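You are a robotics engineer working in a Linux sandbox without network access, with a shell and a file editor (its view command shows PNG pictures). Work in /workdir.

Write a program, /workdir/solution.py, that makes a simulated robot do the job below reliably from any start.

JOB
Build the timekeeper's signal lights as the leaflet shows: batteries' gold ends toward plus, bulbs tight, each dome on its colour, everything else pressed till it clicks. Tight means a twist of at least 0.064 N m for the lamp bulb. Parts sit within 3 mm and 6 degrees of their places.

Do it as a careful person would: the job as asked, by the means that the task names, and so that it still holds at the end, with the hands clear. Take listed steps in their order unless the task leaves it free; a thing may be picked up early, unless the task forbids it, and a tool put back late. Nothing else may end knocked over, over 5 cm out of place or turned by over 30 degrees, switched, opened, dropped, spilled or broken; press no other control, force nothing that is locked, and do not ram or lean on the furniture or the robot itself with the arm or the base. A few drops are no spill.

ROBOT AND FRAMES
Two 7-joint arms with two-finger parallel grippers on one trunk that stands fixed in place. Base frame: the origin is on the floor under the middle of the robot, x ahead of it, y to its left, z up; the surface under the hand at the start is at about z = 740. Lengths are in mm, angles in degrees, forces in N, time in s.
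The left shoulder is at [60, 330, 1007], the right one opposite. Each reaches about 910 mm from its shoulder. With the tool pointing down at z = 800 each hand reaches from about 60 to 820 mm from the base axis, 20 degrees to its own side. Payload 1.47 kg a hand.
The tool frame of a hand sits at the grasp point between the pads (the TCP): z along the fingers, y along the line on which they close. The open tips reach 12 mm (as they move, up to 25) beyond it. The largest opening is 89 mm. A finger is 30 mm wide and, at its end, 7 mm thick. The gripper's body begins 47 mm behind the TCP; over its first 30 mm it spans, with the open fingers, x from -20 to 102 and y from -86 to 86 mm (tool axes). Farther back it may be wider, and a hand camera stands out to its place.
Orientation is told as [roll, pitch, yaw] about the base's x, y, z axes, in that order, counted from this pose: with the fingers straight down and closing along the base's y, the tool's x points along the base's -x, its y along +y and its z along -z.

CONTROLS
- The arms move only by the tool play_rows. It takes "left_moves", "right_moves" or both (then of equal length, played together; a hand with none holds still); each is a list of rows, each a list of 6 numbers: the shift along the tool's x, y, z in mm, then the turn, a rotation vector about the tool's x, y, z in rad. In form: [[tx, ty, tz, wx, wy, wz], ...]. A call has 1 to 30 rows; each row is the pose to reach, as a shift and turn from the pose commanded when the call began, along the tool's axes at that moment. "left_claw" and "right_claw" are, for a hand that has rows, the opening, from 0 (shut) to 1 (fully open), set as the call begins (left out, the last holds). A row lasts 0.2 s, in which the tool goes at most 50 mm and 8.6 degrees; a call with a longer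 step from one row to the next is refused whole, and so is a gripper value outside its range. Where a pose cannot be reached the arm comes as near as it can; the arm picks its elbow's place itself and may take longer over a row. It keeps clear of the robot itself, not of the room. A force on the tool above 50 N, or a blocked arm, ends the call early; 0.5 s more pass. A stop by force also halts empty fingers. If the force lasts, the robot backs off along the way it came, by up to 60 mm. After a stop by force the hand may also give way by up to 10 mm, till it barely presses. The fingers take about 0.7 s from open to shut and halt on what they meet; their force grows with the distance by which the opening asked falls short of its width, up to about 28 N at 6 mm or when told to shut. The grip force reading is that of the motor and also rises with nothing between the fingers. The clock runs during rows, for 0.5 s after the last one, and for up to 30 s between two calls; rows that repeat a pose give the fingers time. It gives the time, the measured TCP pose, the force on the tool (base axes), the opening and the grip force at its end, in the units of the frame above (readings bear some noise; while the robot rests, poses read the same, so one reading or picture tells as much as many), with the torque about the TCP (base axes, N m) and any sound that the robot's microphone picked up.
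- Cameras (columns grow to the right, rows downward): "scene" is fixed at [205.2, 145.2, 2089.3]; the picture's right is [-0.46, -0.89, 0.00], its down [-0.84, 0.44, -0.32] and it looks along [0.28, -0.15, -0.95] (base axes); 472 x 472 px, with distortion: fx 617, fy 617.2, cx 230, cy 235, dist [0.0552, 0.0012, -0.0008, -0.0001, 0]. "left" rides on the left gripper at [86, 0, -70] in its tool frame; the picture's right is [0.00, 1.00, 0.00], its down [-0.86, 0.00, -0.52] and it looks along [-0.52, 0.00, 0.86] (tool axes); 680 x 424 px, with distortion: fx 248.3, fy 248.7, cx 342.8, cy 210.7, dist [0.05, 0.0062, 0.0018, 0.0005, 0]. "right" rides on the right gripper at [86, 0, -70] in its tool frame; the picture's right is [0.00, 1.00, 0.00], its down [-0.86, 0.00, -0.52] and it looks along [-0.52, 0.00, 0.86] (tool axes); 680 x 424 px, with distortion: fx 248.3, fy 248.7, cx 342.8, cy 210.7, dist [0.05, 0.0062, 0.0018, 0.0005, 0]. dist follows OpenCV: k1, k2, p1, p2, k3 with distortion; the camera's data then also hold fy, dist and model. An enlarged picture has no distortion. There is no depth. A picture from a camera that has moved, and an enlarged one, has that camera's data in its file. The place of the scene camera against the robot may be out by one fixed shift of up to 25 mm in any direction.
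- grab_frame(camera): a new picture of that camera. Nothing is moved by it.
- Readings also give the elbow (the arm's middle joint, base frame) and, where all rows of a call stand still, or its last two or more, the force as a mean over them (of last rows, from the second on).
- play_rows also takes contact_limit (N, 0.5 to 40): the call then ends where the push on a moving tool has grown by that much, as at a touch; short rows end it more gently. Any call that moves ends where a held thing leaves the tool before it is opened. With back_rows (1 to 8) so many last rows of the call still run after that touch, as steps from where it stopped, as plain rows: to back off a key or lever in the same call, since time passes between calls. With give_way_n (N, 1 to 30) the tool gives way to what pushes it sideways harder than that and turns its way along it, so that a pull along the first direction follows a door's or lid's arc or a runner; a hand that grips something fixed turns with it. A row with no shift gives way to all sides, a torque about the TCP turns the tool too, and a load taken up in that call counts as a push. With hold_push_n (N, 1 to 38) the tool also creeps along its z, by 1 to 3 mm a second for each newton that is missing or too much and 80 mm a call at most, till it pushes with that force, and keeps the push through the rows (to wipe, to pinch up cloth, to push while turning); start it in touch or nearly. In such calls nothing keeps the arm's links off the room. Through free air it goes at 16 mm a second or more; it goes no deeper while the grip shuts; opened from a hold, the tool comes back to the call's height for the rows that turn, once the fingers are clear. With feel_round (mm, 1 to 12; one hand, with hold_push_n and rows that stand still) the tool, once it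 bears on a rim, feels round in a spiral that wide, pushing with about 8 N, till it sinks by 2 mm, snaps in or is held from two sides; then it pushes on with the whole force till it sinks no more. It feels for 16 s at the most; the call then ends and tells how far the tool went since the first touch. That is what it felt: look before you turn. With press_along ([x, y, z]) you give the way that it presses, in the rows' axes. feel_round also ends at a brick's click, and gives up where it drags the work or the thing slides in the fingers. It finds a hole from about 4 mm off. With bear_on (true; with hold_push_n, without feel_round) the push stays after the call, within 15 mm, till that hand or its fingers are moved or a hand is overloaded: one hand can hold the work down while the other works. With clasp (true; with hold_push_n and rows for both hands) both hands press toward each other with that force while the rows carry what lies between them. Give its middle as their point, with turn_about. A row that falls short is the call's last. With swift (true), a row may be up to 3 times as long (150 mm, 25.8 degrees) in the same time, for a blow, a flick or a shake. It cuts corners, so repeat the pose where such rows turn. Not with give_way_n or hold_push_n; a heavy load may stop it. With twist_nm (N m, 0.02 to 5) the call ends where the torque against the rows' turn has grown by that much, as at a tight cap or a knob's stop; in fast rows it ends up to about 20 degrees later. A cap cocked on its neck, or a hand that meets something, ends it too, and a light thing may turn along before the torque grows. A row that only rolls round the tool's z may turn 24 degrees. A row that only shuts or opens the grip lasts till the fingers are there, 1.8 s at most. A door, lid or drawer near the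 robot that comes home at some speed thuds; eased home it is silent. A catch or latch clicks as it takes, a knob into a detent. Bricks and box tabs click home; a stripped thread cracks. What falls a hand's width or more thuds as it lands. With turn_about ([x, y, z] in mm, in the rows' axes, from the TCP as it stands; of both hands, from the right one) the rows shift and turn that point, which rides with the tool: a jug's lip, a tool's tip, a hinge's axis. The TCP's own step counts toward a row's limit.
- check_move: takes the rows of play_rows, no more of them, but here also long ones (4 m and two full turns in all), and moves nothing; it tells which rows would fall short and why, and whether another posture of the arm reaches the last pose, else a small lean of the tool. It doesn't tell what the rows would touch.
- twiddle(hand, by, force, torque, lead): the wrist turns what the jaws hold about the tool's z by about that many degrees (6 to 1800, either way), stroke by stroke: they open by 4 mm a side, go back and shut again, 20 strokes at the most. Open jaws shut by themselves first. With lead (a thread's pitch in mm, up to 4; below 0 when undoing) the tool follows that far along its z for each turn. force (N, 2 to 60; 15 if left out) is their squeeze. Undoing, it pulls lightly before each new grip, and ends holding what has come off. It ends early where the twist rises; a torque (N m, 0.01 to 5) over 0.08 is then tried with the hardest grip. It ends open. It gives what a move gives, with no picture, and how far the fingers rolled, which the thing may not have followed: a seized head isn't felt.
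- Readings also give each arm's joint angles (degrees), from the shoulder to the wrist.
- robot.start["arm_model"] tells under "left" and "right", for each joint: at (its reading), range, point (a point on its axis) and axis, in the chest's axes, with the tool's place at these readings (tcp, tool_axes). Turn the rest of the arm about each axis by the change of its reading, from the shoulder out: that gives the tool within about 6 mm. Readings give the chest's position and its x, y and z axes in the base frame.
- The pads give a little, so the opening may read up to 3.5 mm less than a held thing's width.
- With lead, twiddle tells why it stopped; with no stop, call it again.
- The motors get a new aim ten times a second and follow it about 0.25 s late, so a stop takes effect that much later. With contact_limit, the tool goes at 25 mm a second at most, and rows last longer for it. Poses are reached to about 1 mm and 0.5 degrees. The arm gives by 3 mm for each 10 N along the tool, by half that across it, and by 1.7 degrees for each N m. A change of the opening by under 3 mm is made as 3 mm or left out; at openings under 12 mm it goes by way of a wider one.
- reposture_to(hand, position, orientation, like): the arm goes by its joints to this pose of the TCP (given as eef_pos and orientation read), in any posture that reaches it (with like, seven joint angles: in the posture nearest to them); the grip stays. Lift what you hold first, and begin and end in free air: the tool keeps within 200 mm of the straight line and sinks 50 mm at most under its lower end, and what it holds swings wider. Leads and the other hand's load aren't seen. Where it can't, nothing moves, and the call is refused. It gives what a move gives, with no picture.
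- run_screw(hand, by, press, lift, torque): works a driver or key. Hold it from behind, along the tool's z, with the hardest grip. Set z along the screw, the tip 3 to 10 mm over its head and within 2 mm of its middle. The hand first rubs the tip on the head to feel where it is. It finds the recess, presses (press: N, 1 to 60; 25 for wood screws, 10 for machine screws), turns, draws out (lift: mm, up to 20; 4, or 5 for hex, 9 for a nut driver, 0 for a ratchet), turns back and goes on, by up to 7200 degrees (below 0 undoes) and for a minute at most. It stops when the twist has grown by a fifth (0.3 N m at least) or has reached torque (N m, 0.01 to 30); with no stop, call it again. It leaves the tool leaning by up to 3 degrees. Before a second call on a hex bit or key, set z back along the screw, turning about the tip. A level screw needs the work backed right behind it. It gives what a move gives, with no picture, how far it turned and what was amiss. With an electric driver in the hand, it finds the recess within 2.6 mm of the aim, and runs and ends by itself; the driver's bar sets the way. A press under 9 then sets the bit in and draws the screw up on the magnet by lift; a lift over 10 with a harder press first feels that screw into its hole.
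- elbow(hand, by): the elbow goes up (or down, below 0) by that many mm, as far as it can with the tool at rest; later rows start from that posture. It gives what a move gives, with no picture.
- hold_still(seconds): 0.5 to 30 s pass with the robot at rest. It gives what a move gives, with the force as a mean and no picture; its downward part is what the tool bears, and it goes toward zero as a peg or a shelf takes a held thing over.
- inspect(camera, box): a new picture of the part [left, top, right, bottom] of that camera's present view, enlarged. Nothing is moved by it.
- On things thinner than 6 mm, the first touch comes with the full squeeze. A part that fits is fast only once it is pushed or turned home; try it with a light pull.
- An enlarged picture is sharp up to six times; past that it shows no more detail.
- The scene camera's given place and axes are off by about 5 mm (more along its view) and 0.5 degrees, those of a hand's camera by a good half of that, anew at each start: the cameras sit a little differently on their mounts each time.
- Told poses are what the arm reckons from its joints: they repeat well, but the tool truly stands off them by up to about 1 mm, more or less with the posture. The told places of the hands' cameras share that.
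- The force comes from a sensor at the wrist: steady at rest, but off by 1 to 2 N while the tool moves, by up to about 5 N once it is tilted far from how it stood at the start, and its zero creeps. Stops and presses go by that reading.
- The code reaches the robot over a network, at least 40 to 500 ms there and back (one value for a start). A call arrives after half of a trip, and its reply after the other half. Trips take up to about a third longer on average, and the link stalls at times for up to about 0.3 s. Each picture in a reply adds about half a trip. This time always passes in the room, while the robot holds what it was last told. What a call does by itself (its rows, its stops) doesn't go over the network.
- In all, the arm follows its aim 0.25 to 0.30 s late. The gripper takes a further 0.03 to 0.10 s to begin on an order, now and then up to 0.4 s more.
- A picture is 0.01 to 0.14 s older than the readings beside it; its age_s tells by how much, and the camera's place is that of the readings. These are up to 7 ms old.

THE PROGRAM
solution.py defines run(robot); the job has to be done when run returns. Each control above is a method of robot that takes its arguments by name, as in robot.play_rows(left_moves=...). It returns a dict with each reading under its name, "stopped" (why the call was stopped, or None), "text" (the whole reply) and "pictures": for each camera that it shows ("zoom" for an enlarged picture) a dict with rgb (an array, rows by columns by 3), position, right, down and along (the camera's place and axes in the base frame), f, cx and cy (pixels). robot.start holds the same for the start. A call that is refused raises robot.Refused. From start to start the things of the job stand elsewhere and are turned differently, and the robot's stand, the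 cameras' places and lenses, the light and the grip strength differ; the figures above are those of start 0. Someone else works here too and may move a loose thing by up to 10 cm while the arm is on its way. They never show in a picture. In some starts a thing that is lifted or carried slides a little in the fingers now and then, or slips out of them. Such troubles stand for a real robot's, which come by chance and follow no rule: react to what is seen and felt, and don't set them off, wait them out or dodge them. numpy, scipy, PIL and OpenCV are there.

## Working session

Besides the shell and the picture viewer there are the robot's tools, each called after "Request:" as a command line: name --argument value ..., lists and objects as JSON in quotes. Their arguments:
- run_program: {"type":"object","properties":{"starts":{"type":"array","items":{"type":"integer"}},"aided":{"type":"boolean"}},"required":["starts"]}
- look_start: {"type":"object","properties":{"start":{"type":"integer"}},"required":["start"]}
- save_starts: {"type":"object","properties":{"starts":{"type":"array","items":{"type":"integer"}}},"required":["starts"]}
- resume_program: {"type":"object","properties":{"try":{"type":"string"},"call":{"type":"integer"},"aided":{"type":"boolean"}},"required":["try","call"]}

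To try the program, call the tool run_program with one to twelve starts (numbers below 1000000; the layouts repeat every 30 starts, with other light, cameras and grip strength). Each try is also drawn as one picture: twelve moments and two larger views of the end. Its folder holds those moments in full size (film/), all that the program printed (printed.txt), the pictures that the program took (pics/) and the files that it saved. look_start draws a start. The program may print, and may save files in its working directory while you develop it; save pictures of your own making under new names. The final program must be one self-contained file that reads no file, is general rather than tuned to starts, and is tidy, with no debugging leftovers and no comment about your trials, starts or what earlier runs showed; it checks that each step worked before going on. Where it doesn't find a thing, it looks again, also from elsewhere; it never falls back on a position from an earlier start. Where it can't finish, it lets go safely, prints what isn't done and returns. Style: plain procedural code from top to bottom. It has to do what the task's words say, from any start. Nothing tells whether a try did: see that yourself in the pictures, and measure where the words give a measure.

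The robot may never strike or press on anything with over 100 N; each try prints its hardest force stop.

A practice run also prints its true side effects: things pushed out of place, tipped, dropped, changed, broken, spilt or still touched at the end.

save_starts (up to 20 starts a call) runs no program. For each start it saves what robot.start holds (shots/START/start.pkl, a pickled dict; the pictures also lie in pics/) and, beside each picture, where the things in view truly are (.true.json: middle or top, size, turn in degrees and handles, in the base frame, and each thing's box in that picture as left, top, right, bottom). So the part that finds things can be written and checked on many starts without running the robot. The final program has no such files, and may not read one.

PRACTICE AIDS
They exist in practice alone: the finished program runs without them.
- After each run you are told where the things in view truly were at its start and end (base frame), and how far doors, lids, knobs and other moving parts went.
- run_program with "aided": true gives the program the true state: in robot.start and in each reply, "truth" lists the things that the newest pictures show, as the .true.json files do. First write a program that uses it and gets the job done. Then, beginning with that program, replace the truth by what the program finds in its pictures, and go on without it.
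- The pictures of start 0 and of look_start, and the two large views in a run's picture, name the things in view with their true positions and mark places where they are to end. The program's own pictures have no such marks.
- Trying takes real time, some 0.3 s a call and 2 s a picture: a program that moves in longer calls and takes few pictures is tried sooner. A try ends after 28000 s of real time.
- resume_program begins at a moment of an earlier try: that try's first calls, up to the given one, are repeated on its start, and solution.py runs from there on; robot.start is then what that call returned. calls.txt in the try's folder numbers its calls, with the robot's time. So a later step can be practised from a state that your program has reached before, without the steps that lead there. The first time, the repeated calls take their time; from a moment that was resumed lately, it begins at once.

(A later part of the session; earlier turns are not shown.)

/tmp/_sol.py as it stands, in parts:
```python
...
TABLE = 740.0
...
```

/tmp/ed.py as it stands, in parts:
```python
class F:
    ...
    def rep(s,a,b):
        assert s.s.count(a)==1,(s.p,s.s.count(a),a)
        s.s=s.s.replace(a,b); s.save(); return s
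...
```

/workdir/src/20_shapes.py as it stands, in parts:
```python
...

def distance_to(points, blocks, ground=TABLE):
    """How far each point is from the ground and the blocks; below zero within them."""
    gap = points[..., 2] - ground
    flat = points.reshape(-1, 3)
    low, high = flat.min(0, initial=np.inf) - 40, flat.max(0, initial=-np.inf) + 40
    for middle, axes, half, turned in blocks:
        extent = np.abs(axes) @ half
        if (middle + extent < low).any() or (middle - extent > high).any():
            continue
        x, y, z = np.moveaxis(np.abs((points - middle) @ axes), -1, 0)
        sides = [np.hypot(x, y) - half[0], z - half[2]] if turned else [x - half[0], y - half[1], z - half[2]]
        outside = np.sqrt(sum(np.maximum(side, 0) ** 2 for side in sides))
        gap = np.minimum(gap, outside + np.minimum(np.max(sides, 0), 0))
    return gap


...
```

```bash
cd /workdir; sed -n 361,700p src/90_job.py
```

```text
        raise Setback("the case's rings are not where they were")
    travel(hand, back)


def line_up(hand, spot, axes):
    """Brings the held part over its seat, by pictures of both. Gives the tool's pose with the part seated."""
    kind = held[hand][0]["kind"]
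    for find_case_with in (make_sure_of_case, look_at_case):
        find_case_with(hand)
        p, R = measured_tool_for(hand, seat_pose(kind, spot), axes)
        if np.linalg.norm((p - aim[hand][0])[:2]) > 15 or rotation_between(R, aim[hand][1]) > 10:
            travel_above(hand, (p, R), HOVER[kind] + 45, HOVER[kind])
        move(hand, raised((p, R), HOVER[kind]), step=10, rest=2)
    return p, R


def set_in_seat(hand, spot, axes):
    """Lowers the held part into its seat and lets go once it bears there."""
    part = held[hand][0]
    kind = part["kind"]
    usual, highest = {"battery": (9.5, 11.5), "bulb": (8.5, 10.5)}.get(kind, (3.5, 3.5))
    travel_above(hand, tool_for(hand, seat_pose(kind, spot), axes), HOVER[kind] + 45, HOVER[kind])
    for _ in range(2):
        seated = line_up(hand, spot, axes)
        goal, world["clicks"] = seat_pose(kind, spot), 0
        bears = move(hand, raised(seated, -6), step=(HOVER[kind] + 6) / 24, contact_limit=5)
        check_grip(hand)
        if height_over(hand, goal) > usual and not world["clicks"]:
            play(hand, [aim[hand]] * 5, hold_push_n=12, feel_round=4, press_along=downward(hand))
        if np.linalg.norm(reading[hand + "_ft_force"]) > 4.5:
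            ease_off(hand)
        check_grip(hand)
        if world["clicks"] or (bears and height_over(hand, goal) <= highest):
            let_go(hand)
            part.update(seat=spot, pose=goal, presses=0)
            return
        move(hand, raised(aim[hand], HOVER[kind] + 20 - height_over(hand, goal)), step=10)
    raise Setback("the %s does not go into its seat" % kind)


def stroke(part, point, headings, path):
    """Sets the shut finger tips on a point of a part and takes them along a path, pressing lightly."""
    hand, pose = plan_from_above(point, tip_length(0), [0], part, 45, headings)
    set_opening(hand, 0)
    travel(hand, raised(pose, 50))
    depth = point[2] - body_points(part["kind"], part["pose"])[:, 2].min()
    touches = move(hand, raised(pose, -depth), step=2, contact_limit=3)
    if touches:
        move(hand, raised(aim[hand], -1.2))
        (p, R), level = aim[hand], not path[:, 2].any()
        options = dict(contact_limit=8) if level else dict(hold_push_n=4, press_along=downward(hand))
        play(hand, [(p + shift, R) for shift in path], **options)
    move(hand, raised(aim[hand], 45), step=5)
    set_opening(hand, 60)
    if not touches:
        world["stale"] = True
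        raise Setback("the %s is not under the finger tips" % part["kind"])


def topple(part):
    """Tips a cover that lies on its side over its lower edge, best onto its open side. Tells whether there was room."""
    (p, R), (_, half_width, half_height) = part["pose"], KINDS["cover"]["half"]
    for way in np.outer((-1, 1), unit(R[:, 2] * [1, 1, 0])):
        flat = raised((p + way * (half_width + half_height), turn(np.cross(UP, way), 90) @ R), half_height - half_width)
        rim = place(flat, lattice(np.linspace(-1, 1, 9), (-1, 0, 1), (-1, 1)) * KINDS["cover"]["half"])
        if distance_to(rim, obstacles(part), 0).min() > 3:
            arc = turn(np.cross(UP, way), np.linspace(0, 60, 20)) @ UP - UP
            stroke(part, p + UP * half_width + way * half_height, heading_of(way) + np.array([90, -90]),
                   arc * 2 * half_width)
            part["pose"] = flat
            return True
    return False


def drag_clear(part):
    """Drags or rolls a part toward more room."""
    body = body_points(part["kind"], part["pose"])
    top = body[body[:, 2] > body[:, 2].max() - 0.6].mean(0)
    ways = turn(UP, np.arange(0, 360, 15))[:, :, 0]
    merit = sum(np.minimum(distance_to(body + ways[:, None] * far, obstacles(part), 0).min(1), 25)
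                for far in (10, 20, 30))
    merit -= 0.25 * np.ptp(body @ ways.T, axis=0) + 0.6 * np.min(strains(top + ways * 30), 0)
    way = ways[merit.argmax()]
    rolls = part["kind"] != "cover" and abs(part["pose"][1][2, 2]) < 0.7
    length = 25 + 0.8 * np.ptp(body[:, 2]) if rolls else 32
    stroke(part, top, heading_of(way) + np.array([0, 180, 30, -30, 150, 210]), np.linspace(0 * way, length * way, 30))
    part["pose"] = part["pose"][0] + way * 28, part["pose"][1]


def pluck(part):
    """Pinches a part that no proper grip fits and puts it aside. Tells whether the fingers got hold of it."""
    for lean, (point, heading, width) in itertools.product((20, 50), pinches(part)):
        try:
            hand, pose = plan_from_above(point, tip_length(width), (width + 9,), part, lean, (heading, heading + 180))
        except Setback:
            continue
        if abs(pose[1][2, 1]) > 0.52:
            continue
        set_opening(hand, width + 9)
        travel(hand, backed_off(pose, 50))
        move(hand, pose, step=3, contact_limit=5)
        if is_at(hand, pose, 4):
            play(hand, [aim[hand]] * 4, 0)
        grip = compose(invert(tool_pose(hand)), part["pose"])
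        move(hand, raised(aim[hand], 50), step=8)
        if not 15 < reading[hand + "_opening"] < width + 5:
            set_opening(hand, 60)
            return False
        held[hand], part["pinched"] = (part, grip), reading[hand + "_opening"]
        put_aside(hand)
        return True
    return False


def make_grippable(part):
    """Tips a part over, or else plucks and drags it by turns."""
    world.update(misses=0, nudges=world["nudges"] + 1)
    on_its_side = part["kind"] == "cover" and abs(part["pose"][1][2, 1]) > 0.9 and not is_on_case(part)
    if not (on_its_side and topple(part)) and not (world["nudges"] % 2 and pluck(part)):
        drag_clear(part)


def find_grip(part, seat, relays):
    """Finds a part and brings a hand over it. Gives the plan, or None if no grip serves as the part lies."""
    top_view = locate_on_case(part) if is_on_case(part) else locate(part)
    world["misses"] += 1
    for _ in range(3 if world["misses"] <= 3 else 0):
        plan = plan_transfer(part, seat, relays)
        if not np.isfinite(plan["cost"]):
            break
        if close_in(part, plan, top_view):
            return plan
    return None


def bring(kind, colour, spot):
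    """Takes a loose part of that kind to its seat, by way of the table if it needs another grip."""
    parts = loose_parts(kind, colour)
    if not parts:
        world["stale"] = True
        raise Setback("no loose %s is to be seen" % kind)
    part = max(parts, key=is_on_case)
    if len(parts) > 1 and not is_on_case(part):
        part = min(parts, key=lambda part: (part["score"] < 0.55, plan_transfer(part, seat_pose(kind, spot))["cost"]))
    for relays in range(4):
        plan = find_grip(part, seat_pose(kind, spot), relays)
        if plan is None:
            make_grippable(part)
            continue
        take(part, plan)
        world["misses"] = 0
        if plan["to_seat"]:
            set_in_seat(plan["hand"], spot, plan["give"][1])
            return part
        lay_down(plan["hand"], plan["goal"], plan["give"][1])
    raise Setback("no grip takes the %s to its seat" % kind)


# ---------------------------------------------------------------- fastening

def shows_in_seat(hand, part):
    look_at_case(hand)
    seat = part["pose"]
    view = part_picture(hand, part, seat)
    if part["kind"] == "dome":
        ring = silhouette(view, seat, [lathe((-33.5, 34))])
        view["unhidden"] = unhidden(view) * (1 - ring)
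    elif part["kind"] == "reflector":
        part = dict(part, colour="white")   # Its brightness tells it from the dark collar round it.
    pose, on_edge, _ = fit_part([view], part, raised(seat, 2), (3, 3, 2, 2, 2, 2))
    return on_edge > 0.48 and is_in_seat(pose, seat)


def check_in_seat(hand, part):
    """Looks whether a part stands in its seat, and once more from elsewhere before it counts as loose again."""
    if shows_in_seat(hand, part):
        return
    if not shows_in_seat(go_to_view(part["pose"][0], part=part), part):
        part["seat"], world["stale"] = None, True
    raise Setback("the %s did not show in its seat" % part["kind"])


def press_home(part):
    """Presses on a part's top with the shut finger tips, till it clicks."""
    height = KINDS[part["kind"]]["half"][1 if part["kind"] == "battery" else 2]
    hand, pose = plan_from_above(raised(part["pose"], height)[0], tip_length(0), [0], part, 16)
    set_opening(hand, 70)
    travel(hand, raised(pose, 50))
    check_in_seat(hand, part)
    pose = raised(part["pose"], height)[0] - pose[1][:, 2] * tip_length(0), pose[1]
    move(hand, raised(pose, 16), opening=0, step=8, rest=3)
    move(hand, raised(pose, -3), step=1.6, contact_limit=5)
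    for force in (15, 27, 38, 38):
        if not world["clicks"]:
            play(hand, [aim[hand]] * 9, hold_push_n=force, give_way_n=2, press_along=downward(hand))
    ease_off(hand)
    move(hand, raised(aim[hand], 40), step=10)
    aim[hand] = tool_pose(hand)
    if not world["clicks"]:
        part["presses"] += 1
        if part["presses"] > 2:
            part["seat"] = None     # It is to be taken up and set in anew.
        raise Setback("the %s did not click" % part["kind"])


def holds_twist(hand):
    """Grips the bulb and turns it on slowly. Tells whether the twist rose well past what counts as tight."""
    p, R = aim[hand]
    play(hand, [(p, R)] * 4, 0)
    stopped = play(hand, [(p, R @ turn(UP, angle)) for angle in np.arange(0.5, 12.1, 0.5)], twist_nm=0.09)
    gripped = 24 < reading[hand + "_opening"] < 31
    play(hand, [aim[hand]] * 4, 42)
    return bool(stopped) and gripped


def screw_tight(part):
    """Grips the standing bulb from above and turns it till the twist is well past what counts as tight."""
    height = KINDS["bulb"]["grip"] + 13
    hand, pose = plan_from_above(raised(part["pose"], height)[0], 0, (28, 42), part, 4)
    set_opening(hand, 60)
    travel(hand, raised(pose, 50))
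    check_in_seat(hand, part)
    pose = raised(part["pose"], height)[0], pose[1]
    move(hand, raised(pose, 30), opening=40, step=10, rest=2)
    if move(hand, pose, step=4, contact_limit=6):
        raise Setback("the fingers met something beside the bulb")
    tight = False
    for _ in range(3):
        if not tight:
            reply = call("twiddle", hand=hand, by=900, force=15, torque=0.08, lead=2.5)
            aim[hand] = tool_pose(hand)
            tight = "torque asked" in str(reply["stopped"]) and holds_twist(hand)
    move(hand, raised(aim[hand], 45), step=10)
    if not tight:
        raise Setback("the bulb did not come tight")


def recover():
    """After a setback: puts down what is still held and lifts the hand clear."""
    hand = link["working"]
    if hand is None:
        return
    aim[hand] = tool_pose(hand)
    if hand in held and not is_gripping(hand, held[hand][0]):
        part, pose = held.pop(hand)
        part["pose"], world["stale"] = compose(aim[hand], pose), True
    if hand not in held and reading[hand + "_finger_force"] > 5 and reading[hand + "_opening"] > 5:
        set_opening(hand, min(reading[hand + "_opening"] + 12, FULL_OPENING))
    move(hand, raised(aim[hand], max(10, 900 - aim[hand][0][2])), step=12)
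    if hand in held:
        put_aside(hand)


def place_aside(hand):
    """A free place for the held part, as near to a way that it rests as the grip allows: its pose and the tool's."""
    part, pose = held[hand]
    goals = [resting(spot, heading, rest) for spot in free_spots(part) for rest in KINDS[part["kind"]]["rests"]
             for heading in range(0, 360, 45)]
    if not goals:
        return None
    tools = [compose((goal[0], goal[1] @ turn(UP, roll)), invert(pose)) for goal in goals for roll in rolls_of(part)]
    p, R = (np.array(x) for x in zip(*tools))
    drop = np.maximum(1 - room_for_hand(p, R, grip_openings(part), []), 0)
    p += UP * drop[:, None]
    lean = angle_between(R[:, :, 2], -UP)
    spare = np.where(lean < 80, room_for_hand(p, R, grip_openings(part), obstacles()), -1)
    costs = pose_costs(hand, p, R, spare) + 0.4 * lean + 40 * np.abs(R[:, 2, 1]) + 4 * drop
    best = costs.argmin()
    return (goals[best // len(rolls_of(part))], (p[best], R[best])) if np.isfinite(costs[best]) else None


def set_down(hand, depth):
    """Lowers the held part till it bears, that far at the most, and lets go."""
    move(hand, raised(aim[hand], -depth), step=2.3, contact_limit=4)
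    let_go(hand)


def put_aside(hand):
    """Lays the held part gently on a free place or, failing that, right below the hand."""
    part, aside = held[hand][0], place_aside(hand)
    if aside:
        travel(hand, raised(aside[1], 40))
        set_down(hand, 55)
        part["pose"] = aside[0]
    else:
        set_down(hand, aim[hand][0][2] - TABLE)
        world["stale"] = True


def carry_out(kind, colour, spot):
    """One step of the leaflet, tried again after setbacks."""
    world.update(mishaps=[], mirages=[], misses=0, nudges=0, clicks=0)
    for attempt in range(ATTEMPTS):
        try:
            if attempt:
                recover()
            if world["stale"]:
                chart_again(kind, colour, attempt)
            part = next((part for part in world["parts"] if part["seat"] == spot), None)
            part = part or bring(kind, colour, spot)
            if kind == "bulb":
                screw_tight(part)
            elif kind == "reflector":
                check_in_seat(link["working"], part)
            elif not world["clicks"]:
                press_home(part)
            return
        except (Setback, link["robot"].Refused, ValueError) as trouble:
            print("Setback:", trouble)
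            world["mishaps"].append(link["goal"])
    raise Setback("the %s could not be fitted" % kind)


def finish():
    """Leaves the hands empty and clear of the work."""
    try:
        recover()
        if link["working"]:
            park(link["working"])
    except (Setback, link["robot"].Refused, ValueError) as trouble:
        print("The hand could not be parked:", trouble)
        for hand in list(held):
            set_down(hand, aim[hand][0][2] - TABLE)


def run(robot):
    begin(robot)
    left_to_do = list(STEPS)
    try:
        get_bearings()
        while left_to_do:
            carry_out(*left_to_do[0])
            del left_to_do[0]
    except Exception as trouble:
        print("Stopped:", trouble)
        print("Not done:", ", ".join(step[0] for step in left_to_do))
    finish()
```

```bash
cd /workdir; cat src/40_camera.py; cat dev/t_fore.py dev/b_plan.py dev/hook.py dev/b_loc.py
```

```text
# ---------------------------------------------------------------- cameras

SLANTS = (0, 12, -12, 24, 36, -24)


def corrected(view, correction):
    """The view with its camera shifted and turned on its mount (mm and degrees, in the tool's axes)."""
    axes = view["tool"][1]
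    spin = Rotation.from_rotvec(axes @ np.radians(correction[3:])).as_matrix()
    return dict(view, pose=(view["told"][0] + axes @ correction[:3], spin @ view["told"][1]))


def project(view, points):
    seen = (np.asarray(points, float) - view["pose"][0]) @ view["pose"][1]
    return seen[..., :2] / np.maximum(seen[..., 2:], 1) * view["f"] + view["centre"]


def on_level(view, pixels, height):
    """Where the rays through these pixels meet a level plane."""
    flat = (np.asarray(pixels, float) - view["centre"]) / view["f"]
    rays = np.concatenate([flat, np.ones_like(flat[..., :1])], -1) @ view["pose"][1].T
    return view["pose"][0] + rays * (height - view["pose"][0][2]) / np.minimum(rays[..., 2:], -1e-3)


def as_view(hand, picture):
    told = np.array(picture["position"], float), np.array([picture[k] for k in ("right", "down", "along")], float).T
    view = dict(hand=hand, rgb=np.asarray(picture["rgb"], np.uint8), told=told, tool=tool_pose(hand),
                opening=reading[hand + "_opening"], f=picture["f"], centre=np.array([picture["cx"], picture["cy"]]))
    return corrected(view, mount[hand])


def enlarged(hand, box):
    return as_view(hand, call("inspect", camera=hand, box=[int(x) for x in box])["pictures"]["zoom"])


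def picture_of(hand, points, margin):
    """An enlarged picture that takes in these points and a margin round them."""
    lens = link["lens"][hand]
    pitch = math.radians(CAMERA_PITCH)
    axes = np.array([[0, 1, 0], [-math.cos(pitch), 0, -math.sin(pitch)], [-math.sin(pitch), 0, math.cos(pitch)]]).T
    view = dict(pose=compose(tool_pose(hand), (CAMERA_AT, axes)), f=lens["f"], centre=np.r_[lens["cx"], lens["cy"]])
    points = np.reshape(points, (-1, 3))
    pixels = project(view, points)
    size = np.array(lens["rgb"].shape[1::-1], float)
    spread = np.ptp(pixels, axis=0) + 2 * margin * view["f"] / np.linalg.norm(points.mean(0) - view["pose"][0])
    half = size / 2 * np.clip((spread / size).max(), 0.2, 1)
    middle = np.clip((pixels.min(0) + pixels.max(0)) / 2, half, size - half)
    return enlarged(hand, np.r_[middle - half, middle + half])


def viewing_pose(target, axes, distance):
    """Where a tool with these axes has the target in the clear upper part of its picture."""
    sight = math.radians(CAMERA_PITCH - 12)
    return target - axes @ (CAMERA_AT + distance * np.array([-math.sin(sight), 0, math.cos(sight)])), axes


def go_to_view(target, hands=HANDS, distance=200.0, headings=range(0, 360, 30), slants=SLANTS, part=None):
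    """Brings a hand's camera above a place, with a free line of sight. Tells which hand."""
    trials = [(heading, slant, distance + more) for heading in headings for slant in slants for more in (0, 40, 90)]
    poses = [viewing_pose(target, tilted(heading, CAMERA_PITCH - 12 + slant), far) for heading, slant, far in trials]
    p, R = (np.array(x) for x in zip(*poses))
    sight = unit(p + R @ CAMERA_AT - target)[:, None] * np.arange(30, 160, 15)[:, None] + target
    hidden = np.maximum(22 - distance_to(sight, obstacles(part)).min(1), 0)
    wanted = np.array([abs(slant) * 0.7 + (far - distance) * 0.15 for _, slant, far in trials]) + hidden * 2
    if part and "hollow" in KINDS[part["kind"]]:
        wanted += 100 * np.maximum(0.5 - np.abs(unit(sight[:, 0] - target) @ part["pose"][1][:, 2]), 0)
    costs = []
    for hand in hands:
        joints, cost = inverse(hand, p, R)
        cost[clearance(p, R, riding_points(hand), obstacles()) < 18] = np.inf
        costs.append(cost + wanted + 0.04 * np.abs(joints - reading[hand + "_joint angles"]).sum(1)
                     + 12 * (link.get("working") not in (None, hand)))
    which, best = np.unravel_index(np.argmin(costs), np.shape(costs))
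    if not np.isfinite(costs[which][best]):
        raise Setback("no place to look from")
    travel(hands[which], poses[best])
    return hands[which]


def begin(robot):
    link.update(robot=robot, lens=robot.start["pictures"], working=None, goal=None)
    reading.update({name: value for name, value in robot.start.items() if name.startswith(HANDS)})
    for hand in HANDS:
        read_arm(hand, robot.start)
        aim[hand] = tool_pose(hand)
        mount[hand], balance[hand] = np.zeros(6), np.ones(3, np.float32)
__name__='x'
exec(open('/workdir/dev/vv.py').read())
import re
rows=[]
for f in sorted(glob.glob('/workdir/runs/0[2-9]*/log.txt')):
    r=f.split('/')[-2]; st=None
    for l in open(f):
        m=re.match(r'STEP (\d+)',l)
        if m:
            try: st=pickle.load(open('/workdir/runs/%s/state%s.pkl'%(r,m[1]),'rb')); world.update(st['world']); arm.update(st['arm'])
            except Exception: st=None
        m=re.match(r'  #(\d+) \S+ (\S+) (play|repo) (\w) \[(.*?)\].* J([-\d,]+)$',l)
        if not m or not st or 'leaflet' not in st['world']: continue
        h='left' if m[4]=='l' else 'right'; J=np.array(m[6].split(','),float); J+=np.sign(J)*.5
        if J[5]>25: continue
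        p,R,joints,axes=forward(h,J[None]); joints[0,:,2]+=float(m[5].split()[2])-p[0,2]
        fa=np.linspace(joints[0,3],joints[0,5],13)
        blocks=[b for q in world['parts'] if q['seat'] for b in part_blocks(q)]+case_blocks()+world['leaflet']+world['blocks']
        d=distance_to(fa,blocks+[block((np.array([500,0,0.]),np.eye(3)),(1000,1000,1))])
        near=min(blocks,key=lambda b:distance_to(fa,[b],0).min())
        # direction of the nearest block against the wrist's pitch axis
        side=unit(near[0]-fa[d.argmin()])@axes[0,5]
        rows.append((d.min(),r,m[1],m[2],'leant' in l,d.argmin(),round(side,2),J[5]))
rows.sort()
for x in rows[:46]: print('%.0f'%x[0],*x[1:])
print([('%.0f'%x[0],x[1],x[2]) for x in rows[46:] if x[4]])
print(len(rows),[sum(x[0]<t for x in rows) for t in (60,70,80,90,100)])
exec(open('/workdir/dev/st.py').read())
from multiprocessing import Pool
def one(r):
    global room_on_way
    out=[]; new=room_on_way
    for k in range(13):
        if not os.path.exists('/workdir/runs/%s/state%d.pkl'%(r,k)): continue
        state(r,k); world['mishaps']=[]; kind,col,spot=STEPS[k]; res=[]
        for fn in (room_for_hand,new):
            room_on_way=fn; t0=time.time()
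            res.append(min([plan_transfer(p,seat_pose(kind,spot))['cost'] for p in loose_parts(kind,col)] or [0]))
            if kind!='reflector':
                part=dict(kind=kind,pose=seat_pose(kind,spot)); ht=KINDS[kind]['half'][1 if kind=='battery' else 2]
                try: plan_from_above(raised(part['pose'],24)[0],0,(28,42),part,4) if kind=='bulb' else plan_from_above(raised(part['pose'],ht)[0],tip_length(0),[0],part,16)
                except Setback: res[-1]=-1
        if not abs(res[0]-res[1])<8 and res[0]!=res[1] or res[1]<0: out.append((k,kind,*np.round(res).tolist()))
    room_on_way=new
    return r,out
R=sorted(os.path.dirname(f).split('/')[-1] for f in glob.glob('/workdir/runs/02[0136]_*/state0.pkl')+glob.glob('/workdir/runs/018_*/state0.pkl'))
import sys; sys.modules['x']=sys.modules['__main__']
with Pool(2) as p:
    for r,o in p.imap(one,R):
        if o: print(r,o,flush=True)
print(len(R))


# ======================= dev hook (not part of the final program)
import pickle, time, os, sys, copy, traceback
np.set_printoptions(precision=1, suppress=True, linewidth=200)
DEV = dict(n=0, truth=[], t0=time.time(), shots=[], step=0, clock=0)
_log = open('log.txt', 'w')
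def LOG(*a):
    print(*a, file=_log, flush=True)
NAMES = {'battery': 'battery', 'cover': 'cover', 'cap': 'cap', 'reflector': 'reflector', 'bulb': 'bulb', 'dome': 'dome'}
def _true(part, pose):
    c = [t for t in DEV['truth'] if t['name'].split()[-1] == part['kind']]
    if not c: return None
    return min(c, key=lambda t: np.linalg.norm(pose[0] - t['centre']))
def _cmp(part, pose):
    t = _true(part, pose)
    return '' if t is None else 'est-true %s tilt %s' % (pose[0] - t['centre'], t.get('tilt'))
_call = call
def call(control, **a):
    who = [f.name for f in traceback.extract_stack()[:-1] if f.name[0] != '_' and f.name not in ('call', 'play', 'move', 'wrapped', 'run', 'carry_out', 'glide', 'reposture')][-2:]
    try:
        r = _call(control, **a)
    except link['robot'].Refused as e:
        LOG('  #%d+ %s REFUSED %s' % (DEV['n'], control, str(e)[:150]), a if control == 'reposture_to' else ''); raise
    DEV['n'] += 1
    if r.get('truth') is not None and r.get('pictures'): DEV['truth'] = r['truth']
    DEV['clock'] = r.get('clock', DEV['clock'])
    if control != 'inspect':
        h = a.get('hand') or ('left' if 'left_moves' in a else 'right')
        extra = [l[:110] for l in r['text'].split('\n') if l.startswith(('heard', 'stopped', 'the ', 'fingers', 'strokes')) or 'reach' in l]
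        opts = {k: v for k, v in a.items() if k in ('hold_push_n', 'contact_limit', 'feel_round')}
        if 'twist_nm' in a or 'holds_twist' in who: opts['T'] = reading[h + '_ft_torque']
        LOG('  #%d %.0fs %s %s %s %s F%s op %.1f %s %s J%s' % (DEV['n'], DEV['clock'], '/'.join(who), control[:4], h[0], np.array(reading[h + '_eef_pos']), np.array(reading[h + '_ft_force']), reading[h + '_opening'], opts or '', extra or '', ','.join('%d' % x for x in reading[h + '_joint angles'])))
        if 'thud' in r['text'] or 'crack' in r['text'] or 'passed its limit' in r['text']: print('  [%d] %s %s' % (DEV['n'], who[-1], extra))
    return r
def _bare(v):
    return dict({k: v[k] for k in ('hand', 'told', 'tool', 'opening', 'f', 'centre', 'pose')}, png=cv2.imencode('.png', v['rgb'])[1])
_enl = enlarged
def enlarged(hand, box):
    v = _enl(hand, box)
    who = [f.name for f in traceback.extract_stack()[:-1] if f.name not in ('wrapped', 'picture_of', 'part_picture')]
    pickle.dump(dict(view=_bare(v), who=who[-1], by=who[-2], n=DEV['n'], truth=DEV['truth'], held=held, parts=world['parts'], case=world['case'], part=DEV.get('part'), step=DEV['step']), open('v%04d.pkl' % DEV['n'], 'wb'))
    return v
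def _wrap(name, before=None, after=None):
    f = globals()[name]
    def wrapped(*a, **k):
        b = before(*a, **k) if before else None
        r = f(*a, **k)
        if after: after(r, b, *a, **k)
        return r
    globals()[name] = wrapped
def _fit_after(r, b, views, part, pose, freedom, **k):
    LOG('    fit %s %s d%s rot %.1f edge %.2f seen %.2f %s' % (traceback.extract_stack()[-3].name, part['kind'], (r[0][0] - pose[0]) @ k.get('axes', np.eye(3)), angle_between(r[0][1][:, 2], pose[1][:, 2]), r[1], r[2], _cmp(part, r[0])))
_wrap('fit_part', None, _fit_after)
def _case_after(r, b, views):
    t = [t for t in DEV['truth'] if t['name'] == 'signal case']
    LOG('    case ok=%s d%s dyaw %.2f' % (r, (world['case'][0] - b[0])[:2], heading_of(b[1].T @ world['case'][1][:, 0])), (world['case'][0] - t[0]['centre'])[:2] if t else '')
_wrap('update_case', lambda views: world['case'], _case_after)
def _plan_after(r, b, part, seat, relays=None):
    if relays is not None: LOG('  PLAN', part['kind'], part['pose'][0], 'cost %.0f' % r['cost'], r['hand'], 'to_seat', r['to_seat'], 'lean %.0f/%.0f' % (angle_between(r['take'][1][:, 2], -UP), angle_between(r['give'][1][:, 2], -UP)), r['goal'][0])
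_wrap('plan_transfer', None, _plan_after)
_wrap('height_over', None, lambda r, b, hand, goal: LOG('    height over %.1f' % r))
_wrap('locate', lambda part: DEV.update(part=part))
_wrap('locate_on_case', lambda part: DEV.update(part=part))
_wrap('find_fallen', None, lambda r, b, views, kind, colour: LOG('  FALLEN %s %.2f at %s tilt %.0f %s' % (kind, r[0], place(invert(world['case']), r[1][0]), angle_between(r[1][1][:, 2], UP), _cmp(dict(kind=kind), r[1]))))
_wrap('pluck', None, lambda r, b, part: print('pluck', part['kind'], r))
_wrap('drag_clear', lambda part: print('drag', part['kind']))
_wrap('check_in_seat', lambda hand, part: DEV.update(part=part))
_wrap('chart_table', None, lambda r, b, views: LOG('  CHART', [(p['kind'][:3], p['pose'][0][:2].round().tolist(), round(float(p['score']), 2)) for p in world['parts'] if not p['seat']]))
_wrap('calibrate', None, lambda r, b, views: LOG('  CAL', len(views), mount, {h: str(np.round(g * 100)) for h, g in balance.items()}))
def _step_before(kind, colour, spot):
    DEV['step'] = STEPS.index((kind, colour, spot))
    LOG('STEP', DEV['step'], kind, colour, 'call', DEV['n'], 'real %.0f' % (time.time() - DEV['t0']))
    pickle.dump(dict(world=world, held=held, aim=aim, arm=arm, mount=mount, balance=balance, reading=reading, working=link['working'], n=DEV['n'], lens={h: {k: link['lens'][h][k] for k in ('f', 'cx', 'cy', 'rgb')} for h in HANDS}), open('state%d.pkl' % DEV['step'], 'wb'))
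_wrap('carry_out', _step_before)
_print = print
def print(*a, **k):
    if 'file' not in k:
        _print('[%d/%d]' % (DEV['step'], DEV['n']), *a); _print('!!!', *a, file=_log, flush=True)
    else: _print(*a, **k)
_run = run
def run(robot):
    if 'RESUME' in globals():
        st = pickle.load(open('/workdir/runs/%s/state%d.pkl' % RESUME[:2], 'rb'))
        for k in ('world', 'held', 'aim', 'arm', 'mount', 'reading', 'balance'): globals()[k].update(st.get(k) or {h: np.ones(3, np.float32) for h in HANDS if k == 'balance'})
        link.update(robot=robot, lens=st['lens'], working=st['working'], goal=None); DEV['n'] = st['n']
        for step in STEPS[RESUME[1]:RESUME[2]]: carry_out(*step)
    else: _run(robot)
    print('end clock %.0f real %.0f' % (DEV['clock'], time.time() - DEV['t0']))
__name__='x'
exec(open('/workdir/dev/vv.py').read())
rows=[]
for pat in sys.argv[1:]:
  for f in sorted(glob.glob('/workdir/runs/%s/v*.pkl'%pat)):
    d=pickle.load(open(f,'rb')); r=f.split('/')[-2]
    if d['who']!='locate': continue
    S=sorted(glob.glob('/workdir/runs/%s/state*.pkl'%r))
    if not S: continue
    world.update(pickle.load(open(S[0],'rb'))['world']); world['parts']=d['parts']; world['case']=d['case']; part=d['part']
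    v=loadv(r,d['n'])['view']; t0=time.time()
    p=find_again(v,part)
    c=[t for t in d['truth'] if t['name'].split()[-1]==part['kind'] and (part['kind']!='dome' or part['colour'] in t['name'])]
    t=min(c,key=lambda t:np.linalg.norm((p or part['pose'])[0]-t['centre'])) if c else None
    if p is None: print(r,d['n'],part['kind'],'NONE believed',part['pose'][0],'%.2f'%part['score'],t and (t['centre'],t['tilt'])); continue
    p,e,_=fit_loose([v],part,p,(3,2,1.2)); tilt=angle_between(p[1][:,2],UP)
    if t is None: print(r,d['n'],part['kind'],'no truth',p[0],tilt,e); continue
    err=p[0]-t['centre']; rows.append((np.linalg.norm(err),time.time()-t0))
    if np.linalg.norm(err)>3 or e<.6 or (part['kind']!='battery' and abs(tilt-t['tilt'])>8): print(r,d['n'],part['kind'],'err',err,'tilt %d/%d'%(tilt,t['tilt']),'edge %.2f'%e)
print(len(rows),np.percentile(rows,[50,90,100],axis=0).T)
```

```bash
cd /workdir; cp -r src dev/src_ctx11a; cat dev/vv.py dev/st.py; python - <<'E'
exec(open('/workdir/dev/ed.py').read())
F('src/20_shapes.py').rep('''def distance_to(points, blocks, ground=TABLE):
    """How far each point is from the ground and the blocks; below zero within them."""
    gap = points[..., 2] - ground
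    flat = points.reshape(-1, 3)
    low, high = flat.min(0, initial=np.inf) - 40, flat.max(0, initial=-np.inf) + 40''','''def distance_to(points, blocks, ground=TABLE, horizon=40):
    """How far each point is from the ground and the blocks; below zero within them. Far blocks are passed over."""
    gap = points[..., 2] - ground
    flat = points.reshape(-1, 3)
    low, high = flat.min(0, initial=np.inf) - horizon, flat.max(0, initial=-np.inf) + horizon''')
E
dev/build.sh; sed -i 's/d=distance_to(fa,blocks+\[block((np.array(\[500,0,0.\]),np.eye(3)),(1000,1000,1))\])/d=distance_to(fa,blocks,horizon=200)/; s/distance_to(fa,\[b\],0).min())/distance_to(fa,[b],0,200).min())/' dev/t_fore.py; time python dev/t_fore.py
```

```text
exec(open('/workdir/dev/off0.py').read())
_BAL={}
def set_balance(run):
    if run not in _BAL:
        balance.update({h:np.ones(3,np.float32) for h in HANDS}); V=[]
        for f in sorted(glob.glob('/workdir/runs/%s/v*.pkl'%run))[:6]:
            v=pickle.load(open(f,'rb'))['view']; v['rgb']=cv2.imdecode(v['png'],1); V.append(v)
        if len({v['hand'] for v in V})==2 and not os.environ.get('NOBAL'): balance_colours(V)
        _BAL[run]=dict(balance)
    balance.update(_BAL[run])
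import os
def loadv(run,n):
    set_balance(run)
    d=pickle.load(open('/workdir/runs/%s/v%04d.pkl'%(run,n),'rb')); v=d['view']
    v['rgb']=cv2.imdecode(v['png'],1); return d
def label(im,t):
    im=np.ascontiguousarray(im); cv2.putText(im,t,(3,14),0,0.5,(255,255,0),1); return im
def montage(ims,cols,path='/tmp/m.png',w=None):
    if w: ims=[cv2.resize(i,(w,int(w*ims[0].shape[0]/ims[0].shape[1])),interpolation=cv2.INTER_AREA) for i in ims]
    ims=list(ims)
    while len(ims)%cols: ims.append(ims[0]*0)
    cv2.imwrite(path,np.vstack([np.hstack(ims[i:i+cols]) for i in range(0,len(ims),cols)])[...,::-1])
if __name__=='__main__':
    ims=[]
    for a in sys.argv[3:]:
        r,n=a.split(':'); 
        if '_' not in r: r=sys.argv[1]+'_start'+r
        d=loadv(r,int(n)); ims.append(label(cv2.resize(d['view']['rgb'],(453,283),interpolation=cv2.INTER_AREA),a+' '+d['who']+'/'+d['by']))
    montage(ims,int(sys.argv[2]))
__name__='x'
exec(open('/workdir/dev/vv.py').read())
def state(r,k):
    st=pickle.load(open('/workdir/runs/%s/state%d.pkl'%(r,k),'rb'))
    for key in ('world','held','aim','arm','mount','reading'): globals()[key].update(st[key])
    link.update(working=st['working'],goal=None)
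41 047_start1006 825 bring/after True 12 0.52 -68.5
45 036_start2008 428 bring/take True 11 0.05 -4.5
46 036_start2008 427 bring/take True 11 0.09 -4.5
55 047_start1006 826 bring/after True 12 0.47 -67.5
57 047_start1008 1097 bring/take True 12 -0.73 -21.5
60 034_start35 731 bring/take False 12 0.91 -17.5
60 034_start35 732 bring/take False 12 0.91 -17.5
61 038_start2018 345 bring/take False 12 -0.74 -61.5
61 038_start2018 344 bring/take False 12 -0.74 -61.5
63 047_start1008 1095 close_in/travel False 12 -0.68 -20.5
66 047_start1008 1098 bring/take True 11 -0.73 -22.5
66 047_start1008 1124 bring/take True 11 -0.79 -23.5
66 047_start1008 1120 close_in/travel False 12 -0.75 -20.5
67 047_start1008 1123 bring/take True 12 -0.81 -21.5
67 036_start2005 372 bring/take False 12 -0.86 -41.5
67 036_start2005 373 bring/take False 12 -0.93 -41.5
70 036_start2004 396 bring/take False 12 0.19 -42.5
70 036_start2004 397 bring/take False 12 0.19 -42.5
70 041_start2026 427 bring/take False 12 0.37 -33.5
71 041_start2026 426 bring/take False 12 0.37 -33.5
73 047_start1006 821 bring/take False 12 0.44 -33.5
73 047_start1006 822 bring/take False 12 0.44 -33.5
73 047_start1008 1121 close_in/travel False 12 -0.78 -20.5
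75 037_start55 599 bring/lay_down False 12 0.44 -94.5
75 037_start51 683 bring/take False 12 -0.76 -46.5
75 037_start51 684 bring/take False 12 -0.76 -46.5
79 038_start2017 293 bring/take False 12 0.44 -57.5
79 038_start2017 292 bring/take False 12 0.44 -57.5
79 037_start55 600 bring/lay_down False 12 0.47 -94.5
79 037_start55 601 lay_down/let_go False 12 0.47 -94.5
80 032_start38 349 bring/take False 12 0.91 -64.5
80 032_start38 350 bring/take False 12 0.91 -64.5
80 041_start2031 379 bring/take False 12 -0.05 -48.5
80 032_start32 373 bring/take False 12 0.7 -58.5
80 041_start2033 247 bring/take False 12 -0.66 -66.5
80 032_start32 374 bring/take False 12 0.7 -58.5
80 041_start2033 248 bring/take False 12 -0.66 -66.5
81 047_start1006 827 bring/after False 12 0.46 -66.5
81 047_start1008 895 bring/take False 12 -0.42 -64.5
81 047_start1008 896 bring/take False 12 -0.42 -64.5
81 047_start1006 828 bring/after False 12 0.46 -66.5
81 036_start2008 426 bring/take False 11 0.06 -5.5
81 036_start2006 404 bring/take False 12 0.6 -66.5
81 036_start2006 405 bring/take False 12 0.6 -66.5
81 038_start2012 402 bring/take False 12 0.94 -58.5
81 036_start2002 443 bring/take False 12 0.18 -39.5
[('90', '036_start2008', '429'), ('90', '037_start51', '544'), ('94', '037_start51', '543'), ('118', '047_start1008', '1125'), ('135', '037_start51', '545')]
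3100 [np.int64(5), np.int64(18), np.int64(32), np.int64(135), np.int64(200)]
real	0m4.553s
user	0m4.130s
sys	0m0.408s
```

```bash
cd /workdir; sed -e 's/if J\[5\]>25: continue/if float(m[5].split()[2])>900: continue/; s/ if q\[.seat.\] for b in/ if np.linalg.norm(q["pose"][0]-p[0])>60 for b in/' dev/t_fore.py > /tmp/t_fore2.py; time python /tmp/t_fore2.py; grep -n "leant" runs/037_start51/log.txt | cut -c1-330; grep -c "leant" runs/*/log.txt | grep -v ":0"
```

```text
45 037_start51 544 bring/take True 12 -0.31 -33.5
45 036_start2008 428 bring/take True 11 0.05 -4.5
46 036_start2008 427 bring/take True 11 0.09 -4.5
47 037_start51 543 bring/take True 12 -0.3 -32.5
51 041_start2031 379 bring/take False 12 0.46 -48.5
54 032_start1056 329 set_in_seat/ease_off False 12 0.02 -64.5
54 032_start1056 330 set_in_seat/let_go False 12 0.02 -64.5
54 041_start2031 378 bring/take False 12 0.45 -47.5
56 032_start1056 328 bring/set_in_seat False 12 0.02 -64.5
57 047_start1008 1097 bring/take True 12 -0.73 -21.5
60 034_start35 731 bring/take False 12 0.91 -17.5
60 034_start35 732 bring/take False 12 0.91 -17.5
60 037_start51 683 bring/take False 12 0.52 -46.5
61 037_start51 684 bring/take False 12 0.52 -46.5
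61 038_start2018 345 bring/take False 12 -0.74 -61.5
61 038_start2018 344 bring/take False 12 -0.74 -61.5
63 047_start1008 1095 close_in/travel False 12 -0.68 -20.5
66 047_start1008 1098 bring/take True 11 -0.73 -22.5
66 047_start1008 1124 bring/take True 11 -0.79 -23.5
66 047_start1008 1120 close_in/travel False 12 -0.75 -20.5
67 047_start1008 1123 bring/take True 12 -0.81 -21.5
67 036_start2005 372 bring/take False 12 -0.86 -41.5
67 036_start2005 373 bring/take False 12 -0.93 -41.5
70 036_start2004 396 bring/take False 12 0.19 -42.5
70 036_start2004 397 bring/take False 12 0.19 -42.5
70 041_start2026 427 bring/take False 12 0.37 -33.5
71 041_start2026 426 bring/take False 12 0.37 -33.5
73 047_start1006 821 bring/take False 12 0.44 -33.5
73 047_start1006 822 bring/take False 12 0.44 -33.5
73 047_start1008 1121 close_in/travel False 12 -0.78 -20.5
75 036_start2001 360 bring/take False 12 0.64 -46.5
75 037_start55 599 bring/lay_down False 12 0.27 -94.5
75 036_start2001 361 bring/take False 12 0.64 -46.5
78 035_start41 862 bring/lay_down False 12 -0.3 -18.5
78 035_start41 863 lay_down/let_go False 12 -0.3 -18.5
79 047_start1011 88 bring/take False 12 -0.83 -54.5
79 038_start2017 293 bring/take False 12 0.87 -57.5
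79 038_start2017 292 bring/take False 12 0.87 -57.5
79 047_start1011 89 bring/take False 12 -0.83 -54.5
79 037_start55 600 bring/lay_down False 12 0.28 -94.5
79 037_start55 601 lay_down/let_go False 12 0.27 -94.5
80 032_start38 349 bring/take False 12 0.91 -64.5
80 032_start38 350 bring/take False 12 0.91 -64.5
80 032_start32 373 bring/take False 12 0.7 -58.5
80 041_start2033 247 bring/take False 12 -0.66 -66.5
80 032_start32 374 bring/take False 12 0.7 -58.5
[('89', '037_start51', '545'), ('90', '036_start2008', '429'), ('118', '047_start1008', '1125')]
23113 [np.int64(10), np.int64(25), np.int64(43), np.int64(148), np.int64(233)]
695:  #543 1275s bring/take play l [ 636.6 -174.8  776.7] F[-0.6 -0.5 -0.2] op 54.9 {'contact_limit': 6} ['the left wrist leant on something, up to 11 N'] J34,63,6,89,-8,-32,-1
696:  #544 1277s bring/take play l [ 636.7 -174.7  778. ] F[-0.4 -1.  -0.1] op 39.5  ['the left wrist leant on something, up to 16 N'] J34,63,6,89,-8,-33,-1
697:  #545 1279s bring/take play l [ 635.8 -173.   822.1] F[-0.3 -0.5 -0.3] op 39.5  ['the left wrist leant on something, up to 16 N'] J33,55,6,93,-9,-29,0
runs/018_start5/log.txt:2
runs/023_start28/log.txt:3
runs/026_start5/log.txt:3
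runs/036_start2008/log.txt:3
runs/037_start51/log.txt:3
runs/047_start1006/log.txt:3
runs/047_start1008/log.txt:5
real	0m21.675s
user	0m21.237s
sys	0m0.428s
```

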